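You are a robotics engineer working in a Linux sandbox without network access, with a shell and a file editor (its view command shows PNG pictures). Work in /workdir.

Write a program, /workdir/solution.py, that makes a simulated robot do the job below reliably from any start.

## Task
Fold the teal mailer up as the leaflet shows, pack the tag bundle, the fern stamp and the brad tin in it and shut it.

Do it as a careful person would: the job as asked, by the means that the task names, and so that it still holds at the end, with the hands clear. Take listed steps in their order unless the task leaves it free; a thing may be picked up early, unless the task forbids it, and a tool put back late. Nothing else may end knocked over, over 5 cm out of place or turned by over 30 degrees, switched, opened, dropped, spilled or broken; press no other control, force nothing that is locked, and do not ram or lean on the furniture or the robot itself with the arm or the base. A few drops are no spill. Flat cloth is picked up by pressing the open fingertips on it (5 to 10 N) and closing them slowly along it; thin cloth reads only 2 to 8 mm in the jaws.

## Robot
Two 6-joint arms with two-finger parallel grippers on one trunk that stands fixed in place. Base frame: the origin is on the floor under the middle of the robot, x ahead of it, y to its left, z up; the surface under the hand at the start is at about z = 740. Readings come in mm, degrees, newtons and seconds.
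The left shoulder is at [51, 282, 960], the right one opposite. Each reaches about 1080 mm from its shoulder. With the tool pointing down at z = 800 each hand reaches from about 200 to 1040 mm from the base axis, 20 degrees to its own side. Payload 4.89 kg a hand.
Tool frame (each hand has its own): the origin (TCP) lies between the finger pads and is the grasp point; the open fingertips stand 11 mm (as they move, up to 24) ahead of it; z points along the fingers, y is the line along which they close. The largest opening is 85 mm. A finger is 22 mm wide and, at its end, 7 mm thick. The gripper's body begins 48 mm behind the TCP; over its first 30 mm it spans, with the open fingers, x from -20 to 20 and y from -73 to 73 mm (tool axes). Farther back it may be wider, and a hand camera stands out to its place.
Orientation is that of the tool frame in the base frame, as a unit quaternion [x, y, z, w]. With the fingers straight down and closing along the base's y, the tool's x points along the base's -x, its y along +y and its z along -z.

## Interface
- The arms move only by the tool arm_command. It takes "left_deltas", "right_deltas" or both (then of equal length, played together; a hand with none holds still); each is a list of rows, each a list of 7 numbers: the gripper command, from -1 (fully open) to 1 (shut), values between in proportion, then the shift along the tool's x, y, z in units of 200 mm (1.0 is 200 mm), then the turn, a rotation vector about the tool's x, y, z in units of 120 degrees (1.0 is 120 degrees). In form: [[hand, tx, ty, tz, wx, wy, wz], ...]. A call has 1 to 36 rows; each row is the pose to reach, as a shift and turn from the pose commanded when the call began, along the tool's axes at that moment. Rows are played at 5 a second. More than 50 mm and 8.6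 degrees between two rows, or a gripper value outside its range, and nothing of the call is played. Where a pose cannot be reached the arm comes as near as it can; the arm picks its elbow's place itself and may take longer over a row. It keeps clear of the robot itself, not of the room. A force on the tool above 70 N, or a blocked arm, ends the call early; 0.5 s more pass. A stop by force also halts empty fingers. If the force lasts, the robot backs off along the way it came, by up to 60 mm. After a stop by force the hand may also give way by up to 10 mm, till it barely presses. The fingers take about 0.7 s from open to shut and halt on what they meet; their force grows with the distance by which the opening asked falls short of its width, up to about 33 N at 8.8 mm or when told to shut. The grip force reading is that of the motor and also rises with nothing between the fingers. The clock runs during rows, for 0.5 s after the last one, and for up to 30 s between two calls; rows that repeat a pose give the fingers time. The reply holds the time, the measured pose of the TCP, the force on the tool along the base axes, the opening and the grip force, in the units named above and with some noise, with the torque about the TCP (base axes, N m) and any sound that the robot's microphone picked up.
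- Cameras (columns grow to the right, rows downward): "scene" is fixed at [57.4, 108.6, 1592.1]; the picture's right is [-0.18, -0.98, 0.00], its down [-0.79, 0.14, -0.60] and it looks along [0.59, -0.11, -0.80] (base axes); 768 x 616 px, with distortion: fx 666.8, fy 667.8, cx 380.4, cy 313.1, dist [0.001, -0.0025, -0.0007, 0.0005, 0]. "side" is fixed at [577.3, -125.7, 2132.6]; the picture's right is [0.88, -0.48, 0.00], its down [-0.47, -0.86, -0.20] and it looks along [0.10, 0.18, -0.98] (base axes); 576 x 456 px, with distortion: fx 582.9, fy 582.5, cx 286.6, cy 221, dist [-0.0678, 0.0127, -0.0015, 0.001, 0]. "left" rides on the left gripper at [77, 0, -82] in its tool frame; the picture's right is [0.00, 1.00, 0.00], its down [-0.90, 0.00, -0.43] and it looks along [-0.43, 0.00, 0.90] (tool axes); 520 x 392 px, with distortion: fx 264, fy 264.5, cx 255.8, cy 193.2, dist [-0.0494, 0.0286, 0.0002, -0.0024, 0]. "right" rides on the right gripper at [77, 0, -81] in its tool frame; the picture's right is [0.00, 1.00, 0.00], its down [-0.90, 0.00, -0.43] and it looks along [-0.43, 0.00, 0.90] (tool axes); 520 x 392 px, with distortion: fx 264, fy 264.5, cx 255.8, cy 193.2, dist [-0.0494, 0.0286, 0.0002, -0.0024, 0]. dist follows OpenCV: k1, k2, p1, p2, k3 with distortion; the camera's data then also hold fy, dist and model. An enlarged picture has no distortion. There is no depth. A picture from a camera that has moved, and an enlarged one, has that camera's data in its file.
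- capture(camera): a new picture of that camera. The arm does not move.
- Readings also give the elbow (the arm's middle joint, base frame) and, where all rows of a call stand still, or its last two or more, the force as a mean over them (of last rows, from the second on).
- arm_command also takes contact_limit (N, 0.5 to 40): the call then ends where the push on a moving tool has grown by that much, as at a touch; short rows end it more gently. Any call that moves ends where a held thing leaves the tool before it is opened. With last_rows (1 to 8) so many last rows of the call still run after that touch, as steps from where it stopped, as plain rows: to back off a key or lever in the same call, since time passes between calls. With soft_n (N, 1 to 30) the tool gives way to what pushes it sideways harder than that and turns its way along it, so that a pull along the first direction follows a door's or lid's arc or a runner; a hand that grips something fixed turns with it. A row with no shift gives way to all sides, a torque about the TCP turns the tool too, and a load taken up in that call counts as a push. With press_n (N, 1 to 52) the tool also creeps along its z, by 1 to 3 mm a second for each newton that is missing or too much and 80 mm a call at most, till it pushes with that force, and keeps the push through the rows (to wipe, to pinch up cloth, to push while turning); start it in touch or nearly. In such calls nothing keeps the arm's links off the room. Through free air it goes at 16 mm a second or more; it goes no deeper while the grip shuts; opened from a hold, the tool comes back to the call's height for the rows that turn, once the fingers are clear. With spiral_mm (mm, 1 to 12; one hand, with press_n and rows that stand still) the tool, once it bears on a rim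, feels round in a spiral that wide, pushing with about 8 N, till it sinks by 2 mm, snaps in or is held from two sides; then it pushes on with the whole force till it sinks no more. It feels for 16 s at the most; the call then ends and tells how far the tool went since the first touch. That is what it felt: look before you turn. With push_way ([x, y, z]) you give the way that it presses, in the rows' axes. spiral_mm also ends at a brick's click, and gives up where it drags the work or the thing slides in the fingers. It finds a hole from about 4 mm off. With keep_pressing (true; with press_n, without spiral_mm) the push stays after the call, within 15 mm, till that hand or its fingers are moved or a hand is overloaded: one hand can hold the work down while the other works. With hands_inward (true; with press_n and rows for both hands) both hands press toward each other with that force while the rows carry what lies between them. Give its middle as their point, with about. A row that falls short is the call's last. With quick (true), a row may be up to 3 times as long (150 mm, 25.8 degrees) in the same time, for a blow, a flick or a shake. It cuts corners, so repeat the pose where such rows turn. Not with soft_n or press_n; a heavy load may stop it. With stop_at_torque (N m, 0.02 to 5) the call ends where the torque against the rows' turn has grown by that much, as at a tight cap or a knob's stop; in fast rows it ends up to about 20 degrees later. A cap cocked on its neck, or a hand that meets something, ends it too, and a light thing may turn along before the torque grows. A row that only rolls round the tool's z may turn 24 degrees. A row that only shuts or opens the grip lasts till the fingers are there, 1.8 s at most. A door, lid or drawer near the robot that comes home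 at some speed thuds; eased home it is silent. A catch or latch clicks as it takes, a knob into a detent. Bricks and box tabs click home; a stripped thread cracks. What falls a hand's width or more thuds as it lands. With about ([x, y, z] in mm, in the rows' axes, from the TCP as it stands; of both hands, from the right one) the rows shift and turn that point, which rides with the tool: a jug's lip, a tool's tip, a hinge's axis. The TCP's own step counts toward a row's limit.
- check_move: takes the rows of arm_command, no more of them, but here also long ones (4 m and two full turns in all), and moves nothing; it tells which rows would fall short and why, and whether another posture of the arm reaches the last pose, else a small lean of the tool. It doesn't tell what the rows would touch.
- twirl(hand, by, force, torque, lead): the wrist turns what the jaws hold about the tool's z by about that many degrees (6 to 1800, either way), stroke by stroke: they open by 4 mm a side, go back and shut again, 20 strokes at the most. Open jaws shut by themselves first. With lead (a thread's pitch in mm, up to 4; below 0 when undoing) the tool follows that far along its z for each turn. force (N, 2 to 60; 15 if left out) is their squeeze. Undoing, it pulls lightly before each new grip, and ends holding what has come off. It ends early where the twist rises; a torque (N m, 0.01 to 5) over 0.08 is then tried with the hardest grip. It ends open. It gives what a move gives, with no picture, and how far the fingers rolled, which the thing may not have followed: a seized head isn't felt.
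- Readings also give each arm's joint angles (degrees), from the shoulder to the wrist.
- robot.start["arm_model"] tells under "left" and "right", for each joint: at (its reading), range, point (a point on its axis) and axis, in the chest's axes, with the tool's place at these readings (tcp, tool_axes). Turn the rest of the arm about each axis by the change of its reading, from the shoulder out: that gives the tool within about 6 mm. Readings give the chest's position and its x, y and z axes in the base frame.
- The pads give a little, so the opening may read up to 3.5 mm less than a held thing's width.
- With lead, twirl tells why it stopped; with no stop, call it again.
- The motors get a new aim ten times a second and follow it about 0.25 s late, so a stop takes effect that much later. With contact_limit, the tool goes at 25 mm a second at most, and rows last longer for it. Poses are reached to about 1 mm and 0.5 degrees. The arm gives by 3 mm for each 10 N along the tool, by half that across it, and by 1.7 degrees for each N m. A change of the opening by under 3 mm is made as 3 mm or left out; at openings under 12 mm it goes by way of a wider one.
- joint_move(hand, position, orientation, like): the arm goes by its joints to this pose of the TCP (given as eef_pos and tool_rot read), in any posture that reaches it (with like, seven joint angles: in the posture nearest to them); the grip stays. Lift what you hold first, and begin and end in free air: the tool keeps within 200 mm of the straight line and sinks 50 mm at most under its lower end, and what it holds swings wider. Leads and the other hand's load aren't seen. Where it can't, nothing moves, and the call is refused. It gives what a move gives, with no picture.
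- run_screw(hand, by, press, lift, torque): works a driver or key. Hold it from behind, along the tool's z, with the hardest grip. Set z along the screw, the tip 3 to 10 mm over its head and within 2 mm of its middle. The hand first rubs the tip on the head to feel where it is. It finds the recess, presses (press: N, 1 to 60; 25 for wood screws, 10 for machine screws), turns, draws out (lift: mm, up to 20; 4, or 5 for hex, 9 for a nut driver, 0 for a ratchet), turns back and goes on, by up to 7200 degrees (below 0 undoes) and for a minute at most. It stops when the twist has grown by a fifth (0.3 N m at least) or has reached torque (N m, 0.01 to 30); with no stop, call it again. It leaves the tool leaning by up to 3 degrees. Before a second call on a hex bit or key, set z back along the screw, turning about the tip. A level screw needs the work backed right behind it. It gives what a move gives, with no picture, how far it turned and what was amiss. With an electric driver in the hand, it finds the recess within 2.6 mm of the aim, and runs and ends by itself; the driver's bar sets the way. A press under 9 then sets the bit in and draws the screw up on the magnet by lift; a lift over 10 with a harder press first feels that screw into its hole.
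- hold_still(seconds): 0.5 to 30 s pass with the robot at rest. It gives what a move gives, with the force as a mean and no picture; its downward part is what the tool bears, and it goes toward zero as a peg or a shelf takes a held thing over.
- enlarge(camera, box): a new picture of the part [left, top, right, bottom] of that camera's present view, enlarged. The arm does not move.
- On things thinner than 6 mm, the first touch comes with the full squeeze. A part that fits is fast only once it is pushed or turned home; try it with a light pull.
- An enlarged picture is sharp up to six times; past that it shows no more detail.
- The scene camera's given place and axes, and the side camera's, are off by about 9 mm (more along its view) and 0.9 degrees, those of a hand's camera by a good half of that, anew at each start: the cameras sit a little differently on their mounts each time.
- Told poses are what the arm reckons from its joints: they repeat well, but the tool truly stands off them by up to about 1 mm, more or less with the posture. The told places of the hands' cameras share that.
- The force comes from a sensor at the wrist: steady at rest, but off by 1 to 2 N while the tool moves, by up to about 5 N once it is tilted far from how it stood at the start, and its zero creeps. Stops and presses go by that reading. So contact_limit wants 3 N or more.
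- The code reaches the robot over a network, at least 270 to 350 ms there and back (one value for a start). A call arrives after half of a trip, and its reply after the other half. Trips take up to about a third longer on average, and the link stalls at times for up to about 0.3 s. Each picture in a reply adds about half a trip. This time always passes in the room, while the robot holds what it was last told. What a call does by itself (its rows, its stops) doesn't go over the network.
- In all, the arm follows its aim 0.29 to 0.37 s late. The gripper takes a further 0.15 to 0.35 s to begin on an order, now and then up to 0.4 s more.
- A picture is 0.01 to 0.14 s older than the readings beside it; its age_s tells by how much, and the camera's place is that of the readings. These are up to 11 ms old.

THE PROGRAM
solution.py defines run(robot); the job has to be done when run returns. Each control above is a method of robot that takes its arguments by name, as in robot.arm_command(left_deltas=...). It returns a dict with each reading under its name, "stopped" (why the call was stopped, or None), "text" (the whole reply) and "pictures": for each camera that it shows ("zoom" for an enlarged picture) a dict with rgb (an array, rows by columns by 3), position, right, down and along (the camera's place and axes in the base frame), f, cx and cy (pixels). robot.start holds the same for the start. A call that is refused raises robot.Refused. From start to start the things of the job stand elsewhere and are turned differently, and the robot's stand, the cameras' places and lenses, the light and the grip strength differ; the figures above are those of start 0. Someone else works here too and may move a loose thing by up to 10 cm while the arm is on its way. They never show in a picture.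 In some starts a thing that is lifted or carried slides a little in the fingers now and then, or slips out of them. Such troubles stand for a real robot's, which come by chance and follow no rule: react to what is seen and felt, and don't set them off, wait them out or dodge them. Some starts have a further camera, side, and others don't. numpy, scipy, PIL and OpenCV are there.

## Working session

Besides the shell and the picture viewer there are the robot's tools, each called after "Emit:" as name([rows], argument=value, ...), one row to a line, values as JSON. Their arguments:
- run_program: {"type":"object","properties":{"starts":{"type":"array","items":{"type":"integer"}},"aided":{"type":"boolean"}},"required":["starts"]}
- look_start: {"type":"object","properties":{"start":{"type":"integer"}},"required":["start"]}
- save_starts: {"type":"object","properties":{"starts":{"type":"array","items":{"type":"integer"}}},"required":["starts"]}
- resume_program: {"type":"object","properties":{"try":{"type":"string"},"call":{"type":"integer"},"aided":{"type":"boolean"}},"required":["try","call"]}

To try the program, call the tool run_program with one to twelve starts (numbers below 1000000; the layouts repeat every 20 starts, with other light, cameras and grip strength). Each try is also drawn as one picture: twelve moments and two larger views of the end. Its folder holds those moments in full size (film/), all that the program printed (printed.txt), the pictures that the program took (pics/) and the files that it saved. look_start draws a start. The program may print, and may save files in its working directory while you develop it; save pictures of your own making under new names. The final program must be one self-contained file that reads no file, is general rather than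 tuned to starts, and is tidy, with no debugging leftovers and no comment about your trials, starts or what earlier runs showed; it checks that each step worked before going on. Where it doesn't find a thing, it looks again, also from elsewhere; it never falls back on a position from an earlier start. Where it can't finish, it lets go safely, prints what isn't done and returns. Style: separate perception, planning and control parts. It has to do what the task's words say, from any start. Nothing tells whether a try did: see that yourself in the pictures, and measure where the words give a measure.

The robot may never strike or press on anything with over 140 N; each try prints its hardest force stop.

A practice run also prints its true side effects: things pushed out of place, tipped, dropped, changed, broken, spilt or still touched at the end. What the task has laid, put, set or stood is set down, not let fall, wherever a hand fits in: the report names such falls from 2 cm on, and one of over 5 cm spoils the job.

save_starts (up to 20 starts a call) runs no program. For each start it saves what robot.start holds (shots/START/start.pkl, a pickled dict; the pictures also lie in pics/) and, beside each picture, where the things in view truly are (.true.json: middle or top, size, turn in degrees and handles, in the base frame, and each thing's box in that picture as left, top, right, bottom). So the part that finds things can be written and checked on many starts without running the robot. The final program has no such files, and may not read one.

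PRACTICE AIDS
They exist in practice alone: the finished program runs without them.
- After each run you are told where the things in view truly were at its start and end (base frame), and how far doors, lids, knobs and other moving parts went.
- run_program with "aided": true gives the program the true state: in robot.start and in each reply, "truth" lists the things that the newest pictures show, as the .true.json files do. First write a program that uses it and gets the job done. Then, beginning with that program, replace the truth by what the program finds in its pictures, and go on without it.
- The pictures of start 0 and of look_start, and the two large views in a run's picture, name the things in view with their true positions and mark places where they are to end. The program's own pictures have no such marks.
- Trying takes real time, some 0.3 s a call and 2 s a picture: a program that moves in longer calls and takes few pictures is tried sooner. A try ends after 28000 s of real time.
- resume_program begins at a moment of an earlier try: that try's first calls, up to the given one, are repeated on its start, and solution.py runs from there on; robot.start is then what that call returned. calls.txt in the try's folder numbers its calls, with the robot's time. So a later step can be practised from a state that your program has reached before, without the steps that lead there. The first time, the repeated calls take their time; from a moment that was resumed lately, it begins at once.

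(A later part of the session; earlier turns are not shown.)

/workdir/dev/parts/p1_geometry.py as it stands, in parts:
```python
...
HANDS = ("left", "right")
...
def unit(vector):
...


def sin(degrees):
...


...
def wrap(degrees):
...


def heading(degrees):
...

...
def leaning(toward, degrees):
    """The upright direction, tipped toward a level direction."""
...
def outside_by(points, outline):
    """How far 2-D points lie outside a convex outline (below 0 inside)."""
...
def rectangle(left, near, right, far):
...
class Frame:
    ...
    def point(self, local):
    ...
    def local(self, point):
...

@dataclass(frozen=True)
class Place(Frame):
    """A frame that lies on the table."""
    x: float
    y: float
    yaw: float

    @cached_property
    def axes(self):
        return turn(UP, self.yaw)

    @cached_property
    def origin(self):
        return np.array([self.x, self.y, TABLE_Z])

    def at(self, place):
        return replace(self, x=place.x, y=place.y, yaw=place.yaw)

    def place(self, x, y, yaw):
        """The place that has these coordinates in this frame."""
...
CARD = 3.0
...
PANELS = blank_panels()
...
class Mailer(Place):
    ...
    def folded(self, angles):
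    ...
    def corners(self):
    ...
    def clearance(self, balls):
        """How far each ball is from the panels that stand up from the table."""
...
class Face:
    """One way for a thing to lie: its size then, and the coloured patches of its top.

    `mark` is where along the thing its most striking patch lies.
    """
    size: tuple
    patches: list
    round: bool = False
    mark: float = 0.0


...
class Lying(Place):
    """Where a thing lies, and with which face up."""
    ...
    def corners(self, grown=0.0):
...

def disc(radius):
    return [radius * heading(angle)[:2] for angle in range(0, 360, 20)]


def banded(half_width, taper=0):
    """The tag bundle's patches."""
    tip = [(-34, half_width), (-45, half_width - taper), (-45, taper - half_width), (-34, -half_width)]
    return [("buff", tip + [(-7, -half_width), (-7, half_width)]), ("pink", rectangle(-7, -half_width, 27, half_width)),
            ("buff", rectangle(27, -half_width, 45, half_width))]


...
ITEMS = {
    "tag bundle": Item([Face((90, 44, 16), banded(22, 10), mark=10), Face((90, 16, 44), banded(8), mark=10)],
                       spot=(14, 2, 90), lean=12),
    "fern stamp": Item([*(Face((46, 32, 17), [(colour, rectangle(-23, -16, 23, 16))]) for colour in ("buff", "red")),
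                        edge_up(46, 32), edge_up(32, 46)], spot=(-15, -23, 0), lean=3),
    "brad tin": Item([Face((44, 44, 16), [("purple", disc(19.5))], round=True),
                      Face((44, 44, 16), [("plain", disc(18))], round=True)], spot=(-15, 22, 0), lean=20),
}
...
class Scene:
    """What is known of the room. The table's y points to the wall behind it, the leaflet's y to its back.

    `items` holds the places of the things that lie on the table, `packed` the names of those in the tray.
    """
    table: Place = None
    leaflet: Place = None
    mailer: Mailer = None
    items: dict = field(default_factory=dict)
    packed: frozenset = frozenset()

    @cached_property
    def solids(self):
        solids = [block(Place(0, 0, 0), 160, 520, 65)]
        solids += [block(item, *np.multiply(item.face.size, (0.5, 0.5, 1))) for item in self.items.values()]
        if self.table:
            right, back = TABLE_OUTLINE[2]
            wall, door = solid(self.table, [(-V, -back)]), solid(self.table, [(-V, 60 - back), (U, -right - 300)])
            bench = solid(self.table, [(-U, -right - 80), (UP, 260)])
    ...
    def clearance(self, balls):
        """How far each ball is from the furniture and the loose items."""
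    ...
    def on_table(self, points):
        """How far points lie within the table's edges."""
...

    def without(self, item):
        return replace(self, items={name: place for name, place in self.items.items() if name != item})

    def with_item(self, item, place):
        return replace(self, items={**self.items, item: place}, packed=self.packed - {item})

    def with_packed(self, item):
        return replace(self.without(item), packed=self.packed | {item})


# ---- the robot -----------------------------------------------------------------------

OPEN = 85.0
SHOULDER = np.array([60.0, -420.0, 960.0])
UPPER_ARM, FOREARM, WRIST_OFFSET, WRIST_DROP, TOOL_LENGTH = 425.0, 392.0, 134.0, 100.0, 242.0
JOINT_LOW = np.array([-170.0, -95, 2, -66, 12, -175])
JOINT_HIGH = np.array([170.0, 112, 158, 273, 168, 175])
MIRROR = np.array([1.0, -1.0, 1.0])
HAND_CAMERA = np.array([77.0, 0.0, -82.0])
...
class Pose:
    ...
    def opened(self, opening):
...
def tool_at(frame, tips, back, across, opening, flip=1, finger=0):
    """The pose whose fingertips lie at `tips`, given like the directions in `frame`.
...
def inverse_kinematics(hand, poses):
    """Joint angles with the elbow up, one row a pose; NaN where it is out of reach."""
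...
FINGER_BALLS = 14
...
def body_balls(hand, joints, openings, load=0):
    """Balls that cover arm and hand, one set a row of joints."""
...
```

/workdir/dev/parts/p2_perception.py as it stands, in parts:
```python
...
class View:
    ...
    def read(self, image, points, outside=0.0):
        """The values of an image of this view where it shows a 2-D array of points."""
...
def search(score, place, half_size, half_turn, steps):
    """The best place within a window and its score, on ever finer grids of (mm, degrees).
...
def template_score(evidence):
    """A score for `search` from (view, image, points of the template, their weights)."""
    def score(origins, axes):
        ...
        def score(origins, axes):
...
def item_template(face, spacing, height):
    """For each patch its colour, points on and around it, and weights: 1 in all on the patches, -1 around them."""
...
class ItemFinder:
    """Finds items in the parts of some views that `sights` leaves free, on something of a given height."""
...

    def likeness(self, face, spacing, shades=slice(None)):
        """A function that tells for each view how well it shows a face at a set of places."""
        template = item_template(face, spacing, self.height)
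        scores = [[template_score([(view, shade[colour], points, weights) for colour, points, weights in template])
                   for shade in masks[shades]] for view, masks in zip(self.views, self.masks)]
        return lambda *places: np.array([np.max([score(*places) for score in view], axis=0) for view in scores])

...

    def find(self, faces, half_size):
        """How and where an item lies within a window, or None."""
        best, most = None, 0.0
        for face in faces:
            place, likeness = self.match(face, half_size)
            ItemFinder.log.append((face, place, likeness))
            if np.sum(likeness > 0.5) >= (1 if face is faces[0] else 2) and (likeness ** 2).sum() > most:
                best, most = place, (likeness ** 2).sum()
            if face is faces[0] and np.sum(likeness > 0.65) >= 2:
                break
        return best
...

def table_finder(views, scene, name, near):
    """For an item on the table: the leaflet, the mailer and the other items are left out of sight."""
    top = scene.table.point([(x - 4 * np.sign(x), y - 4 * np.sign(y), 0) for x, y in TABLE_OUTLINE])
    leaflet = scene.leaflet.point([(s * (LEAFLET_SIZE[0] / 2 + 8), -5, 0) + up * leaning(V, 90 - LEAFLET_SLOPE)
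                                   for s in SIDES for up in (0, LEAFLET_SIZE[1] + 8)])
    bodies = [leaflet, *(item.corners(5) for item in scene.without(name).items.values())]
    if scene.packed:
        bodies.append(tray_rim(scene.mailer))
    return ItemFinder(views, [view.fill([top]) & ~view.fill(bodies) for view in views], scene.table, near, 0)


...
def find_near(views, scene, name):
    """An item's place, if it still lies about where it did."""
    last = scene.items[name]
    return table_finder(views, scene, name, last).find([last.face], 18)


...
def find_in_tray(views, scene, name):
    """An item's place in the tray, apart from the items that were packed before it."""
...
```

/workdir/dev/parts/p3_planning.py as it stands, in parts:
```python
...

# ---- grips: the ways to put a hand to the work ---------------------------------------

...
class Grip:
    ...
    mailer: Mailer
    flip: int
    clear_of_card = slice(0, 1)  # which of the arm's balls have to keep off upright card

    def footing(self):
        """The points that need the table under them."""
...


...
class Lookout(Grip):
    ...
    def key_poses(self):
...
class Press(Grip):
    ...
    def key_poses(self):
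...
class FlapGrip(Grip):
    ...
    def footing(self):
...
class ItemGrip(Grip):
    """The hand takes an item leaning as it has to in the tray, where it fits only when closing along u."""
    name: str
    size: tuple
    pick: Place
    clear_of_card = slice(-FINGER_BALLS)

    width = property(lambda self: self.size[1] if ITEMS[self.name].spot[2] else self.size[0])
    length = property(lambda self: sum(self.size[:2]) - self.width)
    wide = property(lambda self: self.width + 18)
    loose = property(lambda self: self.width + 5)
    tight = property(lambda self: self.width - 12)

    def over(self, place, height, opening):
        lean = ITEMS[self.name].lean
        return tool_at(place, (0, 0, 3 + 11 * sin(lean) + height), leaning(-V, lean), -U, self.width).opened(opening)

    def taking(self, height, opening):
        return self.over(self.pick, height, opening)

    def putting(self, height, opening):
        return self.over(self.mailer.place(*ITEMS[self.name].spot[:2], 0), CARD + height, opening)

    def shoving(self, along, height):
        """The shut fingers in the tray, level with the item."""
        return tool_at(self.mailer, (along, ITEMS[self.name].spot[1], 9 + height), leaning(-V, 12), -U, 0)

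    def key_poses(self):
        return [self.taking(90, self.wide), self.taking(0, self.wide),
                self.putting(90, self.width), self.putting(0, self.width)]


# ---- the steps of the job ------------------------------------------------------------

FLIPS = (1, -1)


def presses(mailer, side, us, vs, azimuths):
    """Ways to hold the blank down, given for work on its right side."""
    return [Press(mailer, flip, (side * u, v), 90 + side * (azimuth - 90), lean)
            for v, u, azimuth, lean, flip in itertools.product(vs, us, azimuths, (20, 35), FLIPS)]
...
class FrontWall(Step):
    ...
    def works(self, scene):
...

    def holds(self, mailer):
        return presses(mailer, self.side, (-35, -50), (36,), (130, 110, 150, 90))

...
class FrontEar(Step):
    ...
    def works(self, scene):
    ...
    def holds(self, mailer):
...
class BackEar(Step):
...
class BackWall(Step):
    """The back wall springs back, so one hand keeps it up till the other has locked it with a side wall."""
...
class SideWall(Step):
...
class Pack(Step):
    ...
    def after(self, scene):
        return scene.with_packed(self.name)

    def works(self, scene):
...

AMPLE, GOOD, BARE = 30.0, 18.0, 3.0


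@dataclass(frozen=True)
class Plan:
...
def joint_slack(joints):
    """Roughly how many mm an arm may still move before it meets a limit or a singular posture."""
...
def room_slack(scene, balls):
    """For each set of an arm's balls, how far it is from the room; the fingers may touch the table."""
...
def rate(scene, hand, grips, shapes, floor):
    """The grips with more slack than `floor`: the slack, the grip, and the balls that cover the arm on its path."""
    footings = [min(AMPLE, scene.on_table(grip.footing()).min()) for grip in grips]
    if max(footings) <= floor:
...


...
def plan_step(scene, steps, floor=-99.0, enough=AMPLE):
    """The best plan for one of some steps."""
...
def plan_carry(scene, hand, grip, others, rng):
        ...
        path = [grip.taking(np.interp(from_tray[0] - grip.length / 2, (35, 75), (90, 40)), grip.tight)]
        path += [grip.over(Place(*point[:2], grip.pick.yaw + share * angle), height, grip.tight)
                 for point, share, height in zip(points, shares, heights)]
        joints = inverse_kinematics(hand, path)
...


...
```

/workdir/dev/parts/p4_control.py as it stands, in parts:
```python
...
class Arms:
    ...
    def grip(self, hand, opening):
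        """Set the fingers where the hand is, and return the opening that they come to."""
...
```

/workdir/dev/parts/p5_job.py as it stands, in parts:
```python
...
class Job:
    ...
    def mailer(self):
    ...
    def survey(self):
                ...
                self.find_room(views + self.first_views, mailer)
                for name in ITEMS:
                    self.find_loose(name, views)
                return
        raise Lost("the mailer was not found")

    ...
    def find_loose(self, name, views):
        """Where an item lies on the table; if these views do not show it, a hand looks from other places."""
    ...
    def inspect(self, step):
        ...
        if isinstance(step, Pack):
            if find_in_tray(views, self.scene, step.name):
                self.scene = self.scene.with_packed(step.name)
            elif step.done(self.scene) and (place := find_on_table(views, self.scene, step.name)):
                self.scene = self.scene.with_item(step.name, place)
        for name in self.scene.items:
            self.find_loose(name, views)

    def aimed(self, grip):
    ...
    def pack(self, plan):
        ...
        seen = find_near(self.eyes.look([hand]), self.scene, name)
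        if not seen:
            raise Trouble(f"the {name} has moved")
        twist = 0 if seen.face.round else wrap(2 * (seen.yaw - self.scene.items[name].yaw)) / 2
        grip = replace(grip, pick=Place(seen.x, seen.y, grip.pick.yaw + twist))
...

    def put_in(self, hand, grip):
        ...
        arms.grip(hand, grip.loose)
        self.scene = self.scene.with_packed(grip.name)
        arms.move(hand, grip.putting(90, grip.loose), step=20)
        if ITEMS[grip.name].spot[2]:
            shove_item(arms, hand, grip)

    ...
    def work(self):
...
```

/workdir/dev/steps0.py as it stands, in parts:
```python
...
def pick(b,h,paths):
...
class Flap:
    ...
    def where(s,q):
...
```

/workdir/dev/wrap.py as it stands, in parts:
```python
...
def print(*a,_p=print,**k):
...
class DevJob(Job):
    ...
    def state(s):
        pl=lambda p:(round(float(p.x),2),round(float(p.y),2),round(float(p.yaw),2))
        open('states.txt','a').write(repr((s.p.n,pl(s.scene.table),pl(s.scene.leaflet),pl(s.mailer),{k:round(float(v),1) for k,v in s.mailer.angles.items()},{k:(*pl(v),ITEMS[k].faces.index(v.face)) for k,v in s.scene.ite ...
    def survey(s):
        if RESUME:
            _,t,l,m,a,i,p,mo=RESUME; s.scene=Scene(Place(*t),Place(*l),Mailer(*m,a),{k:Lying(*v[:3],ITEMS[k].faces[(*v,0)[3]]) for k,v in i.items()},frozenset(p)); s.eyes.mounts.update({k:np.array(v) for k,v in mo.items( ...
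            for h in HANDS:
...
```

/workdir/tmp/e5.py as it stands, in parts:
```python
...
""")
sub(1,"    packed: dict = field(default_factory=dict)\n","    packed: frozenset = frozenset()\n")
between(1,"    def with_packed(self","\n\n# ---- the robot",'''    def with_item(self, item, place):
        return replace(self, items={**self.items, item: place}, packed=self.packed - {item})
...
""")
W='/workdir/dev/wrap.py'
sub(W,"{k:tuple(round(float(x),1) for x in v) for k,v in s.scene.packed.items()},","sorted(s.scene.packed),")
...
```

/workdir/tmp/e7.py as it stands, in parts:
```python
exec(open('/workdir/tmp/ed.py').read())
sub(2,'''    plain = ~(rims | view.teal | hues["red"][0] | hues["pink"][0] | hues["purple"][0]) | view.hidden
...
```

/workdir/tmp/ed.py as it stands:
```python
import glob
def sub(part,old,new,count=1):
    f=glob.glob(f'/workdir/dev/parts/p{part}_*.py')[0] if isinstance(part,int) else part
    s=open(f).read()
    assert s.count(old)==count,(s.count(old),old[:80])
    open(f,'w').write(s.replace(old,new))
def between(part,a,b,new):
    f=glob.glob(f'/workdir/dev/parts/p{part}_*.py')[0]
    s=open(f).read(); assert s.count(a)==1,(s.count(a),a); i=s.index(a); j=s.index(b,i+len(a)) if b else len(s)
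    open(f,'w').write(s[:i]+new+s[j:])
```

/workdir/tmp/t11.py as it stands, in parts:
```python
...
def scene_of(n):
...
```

```bash
cd /workdir; cat tmp/a.txt tmp/b.txt | sed 's/np.float64//; s/array//g' | cut -c1-150; cat tmp/t11.py; echo ----; cat tmp/t13.py; top -bn1 | head -12
```

```text
40 10 tag bundle (0, (1.9), 0) [([0.91, 0.86, 0.65, 0.59])] 100s
40 10 fern stamp (0, (1.0), -180) [([0.96, 0.95, 0.92, 0.91])] 32s
40 10 brad tin (0, (1.5), 97) [([0.94, 0.9 , 0.9 , 0.76])] 2s
41 10 tag bundle (0, (2.6), 0) [([0.91, 0.89, 0.75, 0.69])] 100s
41 10 fern stamp (0, (1.1), 0) [([0.95, 0.93, 0.91, 0.85])] 33s
41 10 brad tin (0, (3.6), -19) [([0.83, 0.82, 0.79, 0.73])] 2s
42 10 tag bundle (0, (2.2), -1) [([0.92, 0.83, 0.82, 0.81])] 106s
42 10 fern stamp (0, (1.7), -2) [([0.92, 0.89, 0.88, 0.85])] 34s
42 10 brad tin (0, (1.0), -87) [([0.92, 0.87, 0.67, 0.65])] 2s
43 10 tag bundle (0, (2.7), -1) [([0.89, 0.82, 0.77, 0.77])] 94s
43 10 fern stamp (0, (1.6), 1) [([0.97, 0.97, 0.88, 0.87])] 34s
43 10 brad tin (0, (1.4), -74) [([0.93, 0.89, 0.82, 0.66])] 1s
46 10 tag bundle (0, (1.4), 0) [([0.93, 0.76, 0.7 , 0.67])] 101s
46 10 fern stamp (0, (1.9), 0) [([0.95, 0.92, 0.89, 0.85])] 32s
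46 10 brad tin (0, (1.0), 96) [([0.93, 0.93, 0.85, 0.76])] 1s
47 10 tag bundle (0, (3.8), 0) [([0.89, 0.87, 0.87, 0.82])] 104s
47 10 fern stamp (0, (1.3), 0) [([0.99, 0.92, 0.9 , 0.89])] 32s
47 10 brad tin (0, (1.9), -12) [([0.94, 0.92, 0.92, 0.89])] 2s
48 10 tag bundle (0, (2.0), -1) [([0.79, 0.75, 0.69, 0.53])] 91s
48 10 fern stamp (0, (1.0), 1) [([0.91, 0.85, 0.83, 0.75])] 26s
48 10 brad tin (0, (1.0), -127) [([0.92, 0.9 , 0.82, 0.61])] 2s
49 10 tag bundle (0, (2.7), 0) [([0.9 , 0.86, 0.85, 0.73])] 107s
49 10 fern stamp (0, (2.4), 2) [([0.92, 0.9 , 0.9 , 0.82])] 31s
49 10 brad tin (0, (0.7), -116) [([0.93, 0.9 , 0.87, 0.85])] 2s
exec(open('/workdir/dev/load.py').read())
S=pickle.load(open('/workdir/tmp/scenes.pkl','rb'))
def scene_of(n):
    d=S[n]; return Scene(Place(*d['table']),Place(*d['leaflet']),Mailer(*d['mailer']),{k:Place(*p) for k,p in d['items'].items()})
def steps(s): return [FrontWall(),FrontEar(1),FrontEar(-1),BackEar(1),BackEar(-1),BackWall(s),SideWall(-s),*(Pack(name=k) for k in ITEMS),Wing(1),WingCrease(1),Wing(-1),WingCrease(-1),Tuck(),Shut()]
def slacks(sc,s):
    o=[]
    for st in steps(s):
        p=plan_step(sc,st); o.append(p)
        sc=replace(sc,mailer=sc.mailer.folded(st.result))
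        if isinstance(st,Pack): sc=sc.without([st.name])
    return o
def fmt(o): return ' '.join(f'{max(p.slack,-99):4.0f}{(p.hand or "-")[0]}' for p in o)
if __name__=='__main__':
    for n in range(20):
        sc=scene_of(n); t=time.time()
        first=[plan_step(sc,BackEar(s)) for s in SIDES]
        sc=replace(sc,mailer=sc.mailer.at(sc.table.place(280-435,175-265,0)))
        print(f'{n:2d}',fmt(first),'|',fmt(slacks(sc,1)),round(time.time()-t,2))
    sc=scene_of(13); sc=replace(sc,mailer=Mailer(582,137,-46.5))
    for st,p in zip(steps(1),slacks(sc,1)): print(st,round(p.slack),p.hand,p.work.flip,p.work.key_poses()[1].axes[:,0]@sc.mailer.axes,{k:v for k,v in vars(p.hold).items() if k!='mailer'})
    for s in SIDES: print(sc.mailer.axes.T@rim_presses(sc.mailer,s)[0].pose(0).axes[:,0])
----
exec(open('/workdir/tmp/t11.py').read().split("def steps")[0])
for n in map(int,sys.argv[1:]):
    sc=scene_of(n); t=time.time(); rng=np.random.default_rng(0); o=[]
    for i in range(30):
        if not due_stages(sc): break
        p=plan_next(sc,rng)
        if p.slack<BARE: o.append('FAIL '+str(due_stages(sc)[0][0])+f' {p.slack:.0f}'); break
        if p.step is None:
            sc=replace(sc,mailer=sc.mailer.at(p.work.places[-1])); l=sc.table.local(sc.mailer.origin)
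            o.append(f'[{l[0]+435:.0f},{l[1]+265:.0f},{wrap(sc.mailer.yaw-sc.table.yaw):.0f}]')
        else:
            sc=p.step.after(sc); o.append(''.join(c for c in type(p.step).__name__ if c.isupper())+('+' if p.step.side>0 else '-')+p.hand[0]+('' if p.slack>=GOOD else f'({p.slack:.0f})'))
    print(n,' '.join(o),round(time.time()-t),'s',flush=True)
top - 05:51:33 up  7:30,  0 users,  load average: 5.54, 4.92, 3.25
Tasks: 84 total, 3 running, 81 sleep, 0 d-sleep, 0 stopped, 0 zombie
%Cpu(s): 93.2 us,  6.8 sy,  0.0 ni,  0.0 id,  0.0 wa,  0.0 hi,  0.0 si,  0.0 st 
MiB Mem :   3984.7 total,   2943.3 free,    994.4 used,    294.6 buff/cache     
MiB Swap:      0.0 total,      0.0 free,      0.0 used.   2990.3 avail Mem 

  PID USER      PR  NI    VIRT    RES    SHR S  %CPU  %MEM     TIME+ COMMAND
 8808 agent     20   0  831852 360736  54776 R 121.1   8.8   9:43.36 python3.13
 8807 agent     20   0  825552 354772  55068 R  82.3   8.7   9:37.37 python3.13
    1 root      10 -10   66692  14304   9976 S   0.0   0.4   1:41.96 process_a+
    2 root      20   0       0      0      0 S   0.0   0.0   0:00.00 kthreadd
    3 root      20   0       0      0      0 S   0.0   0.0   0:00.00 pool_work+
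```

```bash
cd /workdir; pkill -f t47.py; cat > tmp/e8.py <<'E'
exec(open('/workdir/tmp/ed.py').read())
between(2,'    def likeness(self, face, spacing','    def find(self','''    def likeness(self, face, spacing):
        """A function that tells for each view how well it shows a face at a set of places."""
        template = item_template(face, spacing, self.height)
        scores = [[template_score([(view, shade[colour], points, weights) for colour, points, weights in template])
                   for shade in masks] for view, masks in zip(self.views, self.masks)]
        return lambda *places: np.array([np.max([score(*places) for score in view], axis=0) for view in scores])

    def match(self, face, half_size):
        """The best place for a face, and its likeness there in each view."""
        coarse, fine = self.likeness(face, 7), self.likeness(face, 2.5)
        middle_colour, middle = face.patches[0][0], np.array([[0, 0, self.height + face.size[2]]])
        coloured = template_score([(view, masks[-1][middle_colour], middle, np.ones(1))
                                   for view, masks in zip(self.views, self.masks)])

        def rough(origins, axes):
            scores = np.zeros(len(origins))
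            if (likely := coloured(origins, axes) > 0.5).any():
                scores[likely] = (coarse(origins[likely], axes) ** 3).sum(0)
            return scores

        half_turn = 0 if face.round else 180
        place = search(rough, Lying(0, 0, 0, face).at(self.near), half_size, half_turn, [(6, 15)])[0]
        guesses = [place, place.at(place.place(2 * face.mark, 0, 180))] if face.mark else [place]
        place = max((search(lambda *places: fine(*places).sum(0), guess, 6, half_turn / 15, [(2, 4), (0.5, 1)])
                     for guess in guesses), key=lambda found: found[1])[0]
        return place, fine(place.origin[None], place.axes)[:, 0]

''')
sub(1,'''    return [("buff", tip + [(-7, -half_width), (-7, half_width)]), ("pink", rectangle(-7, -half_width, 27, half_width)),
''','''    return [("pink", rectangle(-7, -half_width, 27, half_width)), ("buff", tip + [(-7, -half_width), (-7, half_width)]),
''')
sub(1,'''    """One way for a thing to lie: its size then, and the coloured patches of its top.
''','''    """One way for a thing to lie: its size then, and the coloured patches of its top, the middle one first.
''')
E
python3 tmp/e8.py; export OMP_NUM_THREADS=1 OPENBLAS_NUM_THREADS=1
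(python3 tmp/t47.py 40 41 42 43 44 45 > tmp/a.txt 2>&1 &) ; python3 tmp/t47.py 46 47 48 49 50 51 > tmp/b.txt 2>&1; sleep 8; cat tmp/a.txt tmp/b.txt | sed 's/np.float64//; s/array//g' | cut -c1-150; python3 tmp/t43.py | cut -c1-200
```

```text
40 10 tag bundle (0, (1.9), 0) [([0.91, 0.86, 0.65, 0.59])] 6s
40 10 fern stamp (0, (1.0), -180) [([0.96, 0.95, 0.92, 0.91])] 2s
40 10 brad tin (0, (1.5), 97) [([0.94, 0.9 , 0.9 , 0.76])] 0s
41 10 tag bundle (0, (2.6), 0) [([0.91, 0.89, 0.75, 0.69])] 6s
41 10 fern stamp (0, (1.1), 0) [([0.95, 0.93, 0.91, 0.85])] 2s
41 10 brad tin (0, (3.6), -19) [([0.83, 0.82, 0.79, 0.73])] 0s
42 10 tag bundle (0, (2.2), -1) [([0.92, 0.83, 0.82, 0.81])] 6s
42 10 fern stamp (0, (1.7), 178) [([0.92, 0.89, 0.88, 0.85])] 2s
42 10 brad tin (0, (1.0), -87) [([0.92, 0.87, 0.67, 0.65])] 0s
43 10 tag bundle (0, (2.7), -1) [([0.89, 0.82, 0.77, 0.77])] 6s
43 10 fern stamp (0, (1.6), 1) [([0.97, 0.97, 0.88, 0.87])] 2s
43 10 brad tin (0, (1.4), -74) [([0.93, 0.89, 0.82, 0.66])] 0s
44 10 tag bundle (0, (2.2), 0) [([0.94, 0.94, 0.85, 0.75])] 6s
44 10 fern stamp (0, (2.7), -180) [([0.94, 0.87, 0.8 , 0.47])] 2s
44 10 brad tin (0, (0.5), -15) [([0.9 , 0.74, 0.72, 0.66])] 0s
45 10 tag bundle (0, (1.8), 1) [([0.88, 0.87, 0.86, 0.77])] 6s
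45 10 fern stamp (0, (1.2), -180) [([0.98, 0.96, 0.96, 0.94])] 2s
45 10 brad tin (0, (1.1), -19) [([0.89, 0.8 , 0.63, 0.14])] 0s
46 10 tag bundle (0, (1.4), 0) [([0.93, 0.76, 0.7 , 0.67])] 6s
46 10 fern stamp (0, (1.9), -180) [([0.95, 0.92, 0.89, 0.85])] 2s
46 10 brad tin (0, (1.0), 96) [([0.93, 0.93, 0.85, 0.76])] 0s
47 10 tag bundle (0, (3.8), 0) [([0.89, 0.87, 0.87, 0.82])] 6s
47 10 fern stamp (0, (1.3), -180) [([0.99, 0.92, 0.9 , 0.89])] 2s
47 10 brad tin (0, (1.9), -12) [([0.94, 0.92, 0.92, 0.89])] 0s
48 10 tag bundle (0, (2.0), -1) [([0.79, 0.75, 0.69, 0.53])] 6s
48 10 fern stamp (0, (1.0), 1) [([0.91, 0.85, 0.83, 0.75])] 3s
48 10 brad tin (0, (1.0), -127) [([0.92, 0.9 , 0.82, 0.61])] 0s
49 10 tag bundle (0, (2.7), 0) [([0.9 , 0.86, 0.85, 0.73])] 6s
49 10 fern stamp (0, (2.4), -178) [([0.92, 0.9 , 0.9 , 0.82])] 2s
49 10 brad tin (0, (0.7), -116) [([0.93, 0.9 , 0.87, 0.85])] 0s
50 10 tag bundle (0, (2.5), 0) [([0.93, 0.89, 0.83, 0.82])] 6s
50 10 fern stamp (0, (1.8), -179) [([0.95, 0.93, 0.91, 0.9 ])] 2s
50 10 brad tin (0, (0.3), 174) [([0.92, 0.9 , 0.9 , 0.88])] 0s
51 10 tag bundle (0, (1.4), 0) [([0.94, 0.9 , 0.87, 0.84])] 6s
51 10 fern stamp (0, (0.4), 179) [([0.96, 0.94, 0.93, 0.93])] 2s
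51 10 brad tin (0, (1.4), 52) [([0.89, 0.89, 0.82, 0.7 ])] 0s
391 fern stamp tilt 90 -> (2, np.float64(4.4), -180) 2.8s 0 d=5 [0.33 0.53 0.69 0.36] | 1 d=1 [0.19 0.   0.   0.15] | 2 d=4 [0.79 0.76 0.57 0.75] | 3 d=6 [ 0.69  0.56 -0.14  0.58]
406 fern stamp tilt 180 -> (1, np.float64(1.2), -180) 2.9s 0 d=22 [0.02 0.01 0.36 0.01] | 1 d=1 [0.92 0.75 0.89 0.76] | 2 d=46 [0.   0.   0.53 0.  ] | 3 d=56 [0.   0.   0.69 0.  ]
420 brad tin tilt 82 -> None 0.9s 0 d=6 [0.   0.02 0.31 0.  ] | 1 d=443 [0.  0.  0.  0.5]
433 brad tin tilt 151 -> (1, np.float64(3.6), 106) 0.9s 0 d=569 [0. 0. 0. 0.] | 1 d=4 [0.75 0.73 0.46 0.48]
449 brad tin tilt 180 -> (1, np.float64(1.4), 78) 0.9s 0 d=555 [0. 0. 0. 0.] | 1 d=1 [0.05 0.93 0.93 0.62]
449 fern stamp tilt 180 -> (1, np.float64(1.9), -180) 3.0s 0 d=272 [0.   0.   0.   0.64] | 1 d=2 [0.   0.75 0.89 0.73] | 2 d=208 [0.69 0.   0.51 0.  ] | 3 d=213 [0.7  0.   0.63 0.  ]
50 fern stamp tilt 180 -> (1, np.float64(1.9), -179) 3.0s 0 d=26 [0.   0.   0.38 0.16] | 1 d=2 [0.86 0.   0.84 0.77] | 2 d=286 [0.58 0.   0.   0.  ] | 3 d=66 [0.   0.   0.69 0.  ]
50 tray fern stamp tilt 180 -> None 3.9s 0 d=171 [0.   0.11 0.   0.08] | 1 d=234 [0. 0. 0. 0.] | 2 d=173 [0.   0.24 0.   0.16] | 3 d=172 [0.15 0.18 0.   0.17]
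50 tray brad tin tilt 0 -> None 4.1s 0 d=357 [0. 0. 0. 0.] | 1 d=255 [0.18 0.19 0.09 0.  ]
```

```bash
cd /workdir; cat > tmp/e9.py <<'E'
exec(open('/workdir/tmp/ed.py').read())
between(2,'    def find(self','def table_finder','''    def find(self, faces, half_size, witnesses=2):
        """How and where an item lies within a window, or None; so many views have to show it."""
        best, most = None, 0.0
        for face in faces:
            place, likeness = self.match(face, half_size)
            ItemFinder.log.append((face, place, likeness))
            if np.sum(likeness > 0.5) >= witnesses and (likeness ** 2).sum() > most:
                best, most = place, (likeness ** 2).sum()
            if face is faces[0] and np.sum(likeness > 0.7) >= 2:
                break
        return best
    log = []


''')
sub(2,".find([last.face], 18)",".find([last.face], 18, witnesses=1)")
sub(5,'''        if not seen:
            raise Trouble''','''        if not seen:
            self.scene = self.scene.without(name)
            raise Trouble''')
sub(5,'''        for name in self.scene.items:
            self.find_loose(name, views)
''','''        for name in ITEMS:
            if name not in self.scene.packed:
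                self.find_loose(name, views)
''')
sub('/workdir/tmp/t11.py',"{k:Place(*p) for k,p","{k:Lying(*p,ITEMS[k].faces[0]) for k,p")
E
python3 tmp/e9.py; export OMP_NUM_THREADS=1 OPENBLAS_NUM_THREADS=1
(python3 tmp/t13.py 0 1 2 3 4 5 6 7 8 9 > tmp/a.txt 2>&1 &) ; python3 tmp/t13.py 10 11 12 13 14 15 16 17 18 19 > tmp/b.txt 2>&1; sleep 20; cat tmp/a.txt tmp/b.txt
```

```text
0 FW+r FE+r FE-l BE-l [168,214,2] BE+r BW+l [231,142,-33] SW-l P+r P+r P+r W+r WC+r W-l WC-l T+r S+r 13 s
1 FW+r FE+r FE-l BE+r BE-l [236,227,-5] BW+l [301,175,-23] SW-l P+r P+r P+r W+r WC+r W-l WC-l T+r S+r 11 s
2 FW+r FE+r FE-r BE-r [209,127,13] BE+r BW+l [247,132,-24] SW-l P+r FAIL pack the fern stamp -99 15 s
3 FW+r FE-l BE-l FE+r [289,136,22] BE+r BW+l SW-l P+r P+r P+r W+r WC+r W-l WC-l T-l S-l 9 s
4 BE+r [199,229,9] FW-l FE+r FE-l BE-l BW+l [267,251,-6] SW-l P+r P+r P+r W+r WC+r W-l WC-l [149,249,-17] T-l S+r 32 s
5 FW+r FE+r FE-r BE-r [238,165,62] BE+l [146,146,15] BW+l(15) [252,129,-23] SW-l P+r P+r P+r W+r WC+r W-l WC-l T+r S+r 21 s
6 FW-l FE+r FE-l BE+r BE-l BW+l [213,153,-48] SW-l P+r P+r P+r W+r WC+r W-l WC-l T+r S+r 5 s
7 BE+r [220,197,39] FW-l FE+r FE-l BE-l BW-r [207,177,31] SW+r P+r P+l P+r W+r WC+r W-l WC-l T-l S+r 26 s
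8 FW+r FE+r BE-l FE-r [196,146,-1] BE+r BW+l [271,154,-10] SW-l P+r P+l(9) P+r W+r WC+r W-l WC-l T-l S-l 16 s
9 FW+r FE+r FE-r BE-l [236,192,-1] BE+r BW+l [247,132,-24] SW-l P+r P+r P+r W+r WC+r W-l WC-l T+r S+r 15 s
10 BE-l [237,154,-5] FW-l FE+r FE-l BE+r BW+l [231,142,-33] SW-l P+r P+r(12) P+r W+r WC+r W-l WC-l T+r S+r 28 s
11 FW+r FE+r FE-r BE+r [221,219,10] BE-l BW+l [268,223,-13] SW-l P+r(13) P+r P+r W+r WC+r W-l WC-l [246,185,-10] T+r S-l 26 s
12 FW+r FE+r BE-l [259,168,-5] FE-l BE+r BW+l [299,175,-17] SW-l P+r P+r P+r W+r WC+r W-l WC-l T+r S-l 23 s
13 BE+r [248,179,11] FW+r FE+r BE-l FE-r BW+l [247,132,-24] SW-l P+r P+r P+r W+r WC+r W-l WC-l T+r S+r 25 s
14 FW+r FE+r BE+r FE-l [203,195,-12] BE-l BW+l [231,142,-33] SW-l P+r P+r P+r W-l WC-l W+r WC+r T+r S-l 14 s
15 FW+r FE-r BE+l BE-r [196,101,13] FE+r BW+l [204,92,-46] SW-l P+r(18) P+r P+r W+r WC+r W-l WC-l T+r S+r 16 s
16 BE-l [226,137,-22] FW-l FE+r FE-l BE+r BW+l [247,132,-24] SW-l P+r P+r P+r W+r WC+r W-l WC-l T+r S+r 25 s
17 FW+r FE+r FE-l BE-l [177,187,-2] BE+r BW+l [231,142,-33] SW-l P+r P+r P+r W+r WC+r W-l WC-l T+r S+r 9 s
18 BE+r [272,186,-0] FW+r FE+r FE-l BE-l BW+l [301,175,-23] SW-l P+r P+r P+r W+r WC+r W-l WC-l T+r S+r 24 s
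19 FW+r FE+r FE-l BE-l [236,192,-1] BE+r BW+l [268,223,-13] SW-l P+r P+l(11) P+r W+r WC+r W-l WC-l [246,185,-10] T-l S-l 27 s
```

```bash
cd /workdir; cat > tmp/t48.py <<'E'
exec(open('/workdir/tmp/t11.py').read().split("def steps")[0])
def tray(sc,x,y,a):
    m=sc.mailer.at(sc.table.place(x-435,y-265,a))
    for st in [FrontWall(1),FrontEar(1),FrontEar(-1),BackEar(1),BackEar(-1),BackWall(1),SideWall(-1)]: m=m.folded(st.result)
    return replace(sc,mailer=m)
def why(sc,name):
    s=sc.without(name)
    for hand in HANDS:
        for g in Pack(1,name).works(sc)[:4]:
            P=g.key_poses(); j=inverse_kinematics(hand,P); ok=~np.isnan(j).any(1); j=np.nan_to_num(j); b=body_balls(hand,j,[p.opening for p in P])
            print('  ',hand,'yaw',round(g.pick.yaw),'joint',np.where(ok,joint_slack(j),-999).round(),'room',room_slack(s,b).round(),'card',(20+3*sc.mailer.clearance(b[:,g.clear_of_card]).min(1)).round(),'roll',j[:,5].round())
if __name__=='__main__':
  for n,pl,name in ((2,(247,132,-24),'fern stamp'),(8,(271,154,-10),'fern stamp'),(10,(231,142,-33),'fern stamp'),(11,(268,223,-13),'tag bundle'),(19,(268,223,-13),'fern stamp')):
    sc=tray(scene_of(n),*pl)
    if name!='tag bundle': sc=sc.with_packed('tag bundle')
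    print(n,name,sc.table,{k:(sc.table.local(p.origin)[:2]+(435,265)).round() for k,p in sc.items.items()}); why(sc,name)
E
python3 tmp/t48.py; grep -n "moved\|stamp" runs/060_start40/printed.txt | head; python3 - <<'E'
exec(open('/workdir/tmp/t20.py').read())
last=None
for f in sorted(glob.glob('/workdir/runs/060_start40/c0*.pkl')):
    r=pickle.load(open(f,'rb')); t=r['truth']; t=t['things'] if isinstance(t,dict) else t
    for x in t:
        if x['name']=='fern stamp' and (x['centre'],x['yaw'])!=last: last=(x['centre'],x['yaw']); print(f[-9:],last)
E
```

```text
2 fern stamp Place(x=np.float64(792.5749322392621), y=np.float64(85.14575271956835), yaw=np.float64(-45.0)) {'fern stamp': array([570., 289.]), 'brad tin': array([686., 108.])}
   left yaw 88 joint [-999. -999.  137.  128.] room [97. 97. 97. 96.] card [1344. 1344.   85.   85.] roll [-164. -164.   39.   39.]
   left yaw -92 joint [-999. -999.  137.  128.] room [97. 97. 97. 96.] card [1347. 1347.   85.   85.] roll [16. 16. 39. 39.]
   right yaw 88 joint [-999. -999.  198.  199.] room [97. 97. 97. 96.] card [1745. 1745.   85.   85.] roll [-160. -160.   18.   18.]
   right yaw -92 joint [-999. -999.  198.  199.] room [97. 97. 97. 96.] card [1749. 1749.   85.   85.] roll [21. 21. 18. 18.]
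8 fern stamp Place(x=np.float64(825.6200775798147), y=np.float64(125.66927986148781), yaw=np.float64(-45.0)) {'fern stamp': array([528., 268.]), 'brad tin': array([498.,  75.])}
   left yaw -24 joint [  9.  19. 159. 151.] room [92. 47. 97. 96.] card [269.  99.  85.  85.] roll [82. 82. 48. 48.]
   left yaw 156 joint [  8.  19. 159. 151.] room [70. 25. 97. 96.] card [273. 119.  85.  85.] roll [-100. -100.   48.   48.]
   right yaw -24 joint [-999. -999.  132.  144.] room [97. 97. 97. 96.] card [2041. 2041.   85.   85.] roll [-44. -44.   2.   2.]
   right yaw 156 joint [-999. -999.  132.  144.] room [97. 97. 97. 96.] card [2049. 2049.   85.   85.] roll [137. 137.   2.   2.]
10 fern stamp Place(x=np.float64(716.7484721063098), y=np.float64(84.38211312503998), yaw=np.float64(-46.0)) {'fern stamp': array([640., 275.]), 'brad tin': array([523., 279.])}
   left yaw 51 joint [-999. -999.   98.   87.] room [97. 97. 97. 96.] card [1172. 1172.   85.   85.] roll [164. 164.  29.  29.]
   left yaw -129 joint [-999.    3.   98.   87.] room [97. 12. 97. 96.] card [1169.   43.   85.   85.] roll [-17. -17.  29.  29.]
   right yaw 51 joint [ 24.  35. 214. 206.] room [57. 12. 97. 96.] card [805. 657.  85.  85.] roll [-126. -126.   34.   34.]
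   right yaw -129 joint [ 38.  48. 214. 206.] room [57. 12. 97. 96.] card [673. 580.  85.  85.] roll [55. 55. 34. 34.]
11 tag bundle Place(x=np.float64(720.685672100337), y=np.float64(80.28800517977743), yaw=np.float64(-45.5)) {'tag bundle': array([536., 136.]), 'fern stamp': array([461.,  80.]), 'brad tin': array([617., 155.])}
   left yaw 144 joint [103. 114. 138. 131.] room [80.  7. 97. 83.] card [283.  62.  71.  71.] roll [-101. -101.   48.   48.]
   left yaw -36 joint [100. 111. 138. 131.] room [80. 13. 97. 83.] card [337. 159.  71.  71.] roll [86. 86. 48. 48.]
   right yaw 144 joint [ 86.  86. 189. 190.] room [80.  7. 97. 83.] card [283. 268.  71.  71.] roll [146. 146.   7.   7.]
   right yaw -36 joint [202. 195. 189. 190.] room [80. 13. 97. 83.] card [464. 426.  71.  71.] roll [-39. -39.   7.   7.]
19 fern stamp Place(x=np.float64(752.9310228897198), y=np.float64(124.57194008825036), yaw=np.float64(-45.0)) {'fern stamp': array([542., 275.]), 'brad tin': array([623.,  55.])}
   left yaw 41 joint [ 45.  56. 136. 127.] room [56. 11. 97. 96.] card [322. 134.  85.  85.] roll [148. 148.  41.  41.]
   left yaw -139 joint [ 71.  82. 136. 127.] room [56. 11. 97. 96.] card [172. 118.  85.  85.] roll [-33. -33.  41.  41.]
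   right yaw 41 joint [  2.  13. 110. 122.] room [56. 11. 97. 96.] card [322. 275.  85.  85.] roll [-109. -109.    9.    9.]
   right yaw -139 joint [  7.  17. 110. 122.] room [56. 11. 97. 96.] card [172. 125.  85.  85.] roll [73. 73.  9.  9.]
1:trouble with 'pack the fern stamp': no free way for the right hand
2:trouble with 'pack the fern stamp': the fingers missed the fern stamp
c0003.pkl ([681.0, -19.0, 748.0], -99.0)
c0428.pkl ([682.0, -19.0, 748.0], -100.0)
c0444.pkl ([696.0, 64.0, 748.0], -98.0)
```

```bash
cd /workdir; cat > tmp/e10.py <<'E'
exec(open('/workdir/tmp/ed.py').read())
between(1,'@dataclass(frozen=True)\nclass Item:','def disc(','''@dataclass(frozen=True)
class Berth:
    """A place in the tray, and how far the hand has to lean to the front there to clear the lid."""
    spot: tuple
    lean: float
    lengthwise: bool = False


LONG_BERTH, FRONT_BERTH, BACK_BERTH = Berth((14, 2), 12, lengthwise=True), Berth((-15, -23), 3), Berth((-15, 22), 20)


@dataclass(frozen=True)
class Item:
    """A thing to pack: the ways it may lie and the berths it may take, the usual ones first."""
    faces: list
    berths: list


''')
sub(1,'spot=(14, 2, 90), lean=12)','[LONG_BERTH])')
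sub(1,'spot=(-15, -23, 0), lean=3)','[FRONT_BERTH, BACK_BERTH])')
sub(1,'spot=(-15, 22, 0), lean=20)','[BACK_BERTH, FRONT_BERTH])')
sub(1,'''`packed` the names of those in the tray.
''','''`packed` the (u, v) of those in the tray.
''')
sub(1,'    packed: frozenset = frozenset()\n','    packed: dict = field(default_factory=dict)\n')
between(1,'    def without(self, item)','# ---- the robot','''    def without(self, item):
        return replace(self, items={name: place for name, place in self.items.items() if name != item},
                       packed={name: spot for name, spot in self.packed.items() if name != item})

    def with_item(self, item, place):
        return replace(self.without(item), items={**self.items, item: place})

    def with_packed(self, item, spot):
        return replace(self.without(item), packed={**self.packed, item: spot})

    def free_berths(self, item):
        """If none is free, one thing may lie on another."""
        berths = ITEMS[item].berths
        return [berth for berth in berths if all(np.hypot(*np.subtract(spot, berth.spot)) > 22
                                                 for spot in self.packed.values())] or berths


''')
sub(3,'''    clear_of_card = slice(0, 1)  # which of the arm's balls have to keep off upright card
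''','''    clear_of_card = slice(0, 1)  # which of the arm's balls have to keep off upright card
    top_rating = AMPLE
''')
sub(3,'''AMPLE, GOOD, BARE = 30.0, 18.0, 3.0


''','')
sub(3,'''# ---- grips: the ways''','''AMPLE, GOOD, SCANT, BARE = 30.0, 18.0, 8.0, 3.0  # grades of the room that a plan leaves

# ---- grips: the ways''')
sub(3,'min(AMPLE, scene.on_table(grip.footing()).min())','min(grip.top_rating, scene.on_table(grip.footing()).min())')
between(3,'''    """The hand takes an item leaning''','# ---- the steps of the job','''    """The hand takes an item leaning as it has to in the tray, where it fits only when closing along u.

    As a last resort it slants toward the robot besides, to reach farther.
    """
    name: str
    size: tuple
    berth: Berth
    pick: Place
    slant: float
    clear_of_card = slice(-FINGER_BALLS)

    top_rating = property(lambda self: SCANT if self.slant else AMPLE)
    width = property(lambda self: self.size[self.berth.lengthwise])
    length = property(lambda self: self.size[not self.berth.lengthwise])
    wide = property(lambda self: self.width + 18)
    loose = property(lambda self: self.width + 5)
    tight = property(lambda self: self.width - 12)

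    def over(self, place, height, opening, slant=0):
        back = unit(leaning(-V, self.berth.lean) - sin(slant) * unit(place.origin * (1, 1, 0)) @ place.axes)
        lowest_corner = np.abs(back[:2]) @ (self.width / 2, 11)
        return tool_at(place, (0, 0, 3 + lowest_corner + height), back, -U, self.width).opened(opening)

    def taking(self, height, opening):
        return self.over(self.pick, height, opening, self.slant)

    def putting(self, height, opening):
        return self.over(self.mailer.place(*self.berth.spot, 0), CARD + height, opening)

    def shoving(self, along, height):
        """The shut fingers in the tray, level with the item."""
        return tool_at(self.mailer, (along, self.berth.spot[1], 9 + height), leaning(-V, self.berth.lean), -U, 0)

    def key_poses(self):
        return [self.taking(90, self.wide), self.taking(0, self.wide),
                self.putting(90, self.width), self.putting(0, self.width)]


''')
between(3,'''        return scene.with_packed(self.name)
''','''    def holds(self, mailer):
        return standbys''','''        return scene.with_packed(self.name, scene.free_berths(self.name)[0].spot)

    def works(self, scene):
        item = scene.items[self.name]
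        return [ItemGrip(scene.mailer, 1, self.name, item.face.size, berth,
                         item.place(0, 0, angle - 90 * berth.lengthwise), slant)
                for slant in (0, 6, 12) for berth in scene.free_berths(self.name)
                for angle in range(0, 360, 30 if item.face.round else 180)]

''')
sub(3,'''        path += [grip.over(Place(*point[:2], grip.pick.yaw + share * angle), height, grip.tight)
''','''        path += [grip.over(Place(*point[:2], grip.pick.yaw + share * angle), height, grip.tight, (1 - share) * grip.slant)
''')
sub(5,'''            if find_in_tray(views, self.scene, step.name):
                self.scene = self.scene.with_packed(step.name)
''','''            if place := find_in_tray(views, self.scene, step.name):
                self.scene = self.scene.with_packed(step.name, self.mailer.local(place.origin)[:2])
''')
sub(5,'self.scene.with_packed(grip.name)','self.scene.with_packed(grip.name, grip.berth.spot)')
sub(5,'if ITEMS[grip.name].spot[2]:','if grip.berth.lengthwise:')
sub('/workdir/dev/wrap.py','sorted(s.scene.packed),','{k:tuple(map(float,v)) for k,v in s.scene.packed.items()},')
sub('/workdir/dev/wrap.py','frozenset(p))','p if isinstance(p,dict) else {k:ITEMS[k].berths[0].spot for k in p})')
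sub('/workdir/tmp/t20.py','frozenset(p))','{k:p[k] if isinstance(p,dict) and len(p[k])==2 else ITEMS[k].berths[0].spot for k in p})')
E
python3 tmp/e10.py; grep -n "packed" dev/parts/*.py; tail -3 runs/060_start41/states.txt | cut -c1-900 | grep -o "{'tag.*"
cat > tmp/t49.py <<'E'
exec(open('/workdir/tmp/t48.py').read().split("if __name__")[0])
PL={0:(231,142,-33),1:(301,175,-23),2:(247,132,-24),3:(289,136,22),4:(267,251,-6),5:(252,129,-23),6:(213,153,-48),7:(207,177,31),8:(271,154,-10),9:(247,132,-24),10:(231,142,-33),11:(268,223,-13),12:(299,175,-17),13:(247,132,-24),14:(231,142,-33),15:(204,92,-46),16:(247,132,-24),17:(231,142,-33),18:(301,175,-23),19:(268,223,-13)}
rng=np.random.default_rng(1); C=Counter()
for n in range(20):
    sc=tray(scene_of(n),*PL[n]); o=[]
    for name in ITEMS:
        p=plan_step(sc,[Pack(1,name)]); o.append(f'{p.slack:3.0f}'+(f'{p.hand[0]} l{p.work.berth.lean} s{p.work.slant}' if p.work else ''))
        bad=0
        for k in range(12):
            while True:
                it=sc.items[name]; q=it.at(Place(*(it.origin+heading(rng.uniform(0,360))*rng.uniform(50,100))[:2],it.yaw)); c=q.corners()
                if sc.on_table(c).min()>5 and sc.without(name).clearance(np.pad(c,((0,0),(0,1)))).min()>10 and outside_by(sc.mailer.local(c)[:,:2],PANELS['base'].outline).min()>15: break
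            s=sc.with_item(name,q); r=plan_step(s,[Pack(1,name)]); C[name,'n']+=1
            if r.slack<BARE:
                bad+=1; C[name,'bad']+=1
                far=min(np.hypot(q.x-60,abs(q.y)-420),9999); C[name,'far' if far>930 else 'room']+=1
            elif r.work.slant: C[name,'slant']+=1
        o.append(f'({bad})'); sc=sc.with_packed(name,p.work.berth.spot if p.work else (0,0))
    print(n,' '.join(o),flush=True)
print(C)
E
OMP_NUM_THREADS=1 python3 tmp/t49.py
```

```text
dev/parts/p1_geometry.py:315:    `items` holds the places of the things that lie on the table, `packed` the (u, v) of those in the tray.
dev/parts/p1_geometry.py:321:    packed: dict = field(default_factory=dict)
dev/parts/p1_geometry.py:347:                       packed={name: spot for name, spot in self.packed.items() if name != item})
dev/parts/p1_geometry.py:352:    def with_packed(self, item, spot):
dev/parts/p1_geometry.py:353:        return replace(self.without(item), packed={**self.packed, item: spot})
dev/parts/p1_geometry.py:359:                                                 for spot in self.packed.values())] or berths
dev/parts/p2_perception.py:360:    if scene.packed:
dev/parts/p2_perception.py:380:    """An item's place in the tray, apart from the items that were packed before it."""
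dev/parts/p3_planning.py:444:        return self.name in scene.packed
dev/parts/p3_planning.py:447:        return scene.with_packed(self.name, scene.free_berths(self.name)[0].spot)
dev/parts/p5_job.py:132:                self.scene = self.scene.with_packed(step.name, self.mailer.local(place.origin)[:2])
dev/parts/p5_job.py:136:            if name not in self.scene.packed:
dev/parts/p5_job.py:236:            if name not in self.scene.packed:
dev/parts/p5_job.py:255:        self.scene = self.scene.with_packed(grip.name, grip.berth.spot)
dev/parts/p5_job.py:300:        print("The mailer is folded, packed and shut.")
{'tag bundle': (43.1, -0.4, 94.0), 'fern stamp': (-14.8, 26.6, -180.0), 'brad tin': (-14.5, -22.3, 0.0)}, {'left': [0.258, 0.13, 0.055, -1.325, -1.616, -2.633], 'right': [-1.038, 0.017, 0.112, 4.88, -2.134, -1.376], 'scene': [-0.295, 0.275, -0.041, 3.3, -4.562, 3.957], 'side': [-0.018, -0.383, -0.814, -1.13, -0.574, -10.046]})
{'tag bundle': (43.1, -0.4, 94.0), 'fern stamp': (-14.8, 26.6, -180.0), 'brad tin': (-14.5, -22.3, 0.0)}, {'left': [0.258, 0.13, 0.055, -1.325, -1.616, -2.633], 'right': [-1.038, 0.017, 0.112, 4.88, -2.134, -1.376], 'scene': [-0.295, 0.275, -0.041, 3.3, -4.562, 3.957], 'side': [-0.018, -0.383, -0.814, -1.13, -0.574, -10.046]})
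{'tag bundle': (43.1, -0.4, 94.0), 'fern stamp': (-14.8, 26.6, -180.0), 'brad tin': (-14.5, -22.3, 0.0)}, {'left': [0.258, 0.13, 0.055, -1.325, -1.616, -2.633], 'right': [-1.038, 0.017, 0.112, 4.88, -2.134, -1.376], 'scene': [-0.295, 0.275, -0.041, 3.3, -4.562, 3.957], 'side': [-0.018, -0.383, -0.814, -1.13, -0.574, -10.046]})
0  30r l12 s0 (0)  30r l3 s0 (0)  30r l20 s0 (0)
1  30r l12 s0 (0)  30r l3 s0 (0)  30r l20 s0 (0)
2  25r l12 s0 (1)  16r l20 s0 (0)  30r l3 s0 (0)
3  25r l12 s0 (4)  30r l3 s0 (0)  30r l20 s0 (0)
4  25r l12 s0 (1)  23r l20 s0 (0)   3r l3 s0 (0)
5  30r l12 s0 (0)  30r l3 s0 (0)  30r l20 s0 (0)
6  30r l12 s0 (0)  30r l20 s0 (0)  30r l3 s0 (0)
7  30r l12 s0 (0)  30l l3 s0 (0)  30r l20 s0 (0)
8  30r l12 s0 (0)  27r l20 s0 (0)  30r l3 s0 (0)
9  30r l12 s0 (1)  30r l3 s0 (0)  30r l20 s0 (0)
10  30r l12 s0 (0)  14r l20 s0 (0)  30r l3 s0 (0)
11  13r l12 s0 (1)  30r l3 s0 (0)  30r l20 s0 (0)
12  30r l12 s0 (0)  30r l3 s0 (0)  30r l20 s0 (0)
13  30r l12 s0 (0)  30r l3 s0 (0)  30r l20 s0 (0)
14  30r l12 s0 (0)  30r l3 s0 (1)  30r l20 s0 (0)
15  18r l12 s0 (1)  24r l3 s0 (0)  30r l20 s0 (0)
16  24r l12 s0 (2)  30r l3 s0 (0)  30r l20 s0 (0)
17  30r l12 s0 (0)  30r l3 s0 (0)  30r l20 s0 (0)
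18  30r l12 s0 (0)  29r l3 s0 (0)  30r l20 s0 (0)
19  30r l12 s0 (0)  12r l20 s0 (0)  30r l3 s0 (0)
Counter({('tag bundle', 'n'): 240, ('fern stamp', 'n'): 240, ('brad tin', 'n'): 240, ('tag bundle', 'bad'): 11, ('tag bundle', 'room'): 11, ('tag bundle', 'slant'): 8, ('fern stamp', 'slant'): 4, ('brad tin', 'slant'): 3, ('fern stamp', 'bad'): 1, ('fern stamp', 'room'): 1})
```

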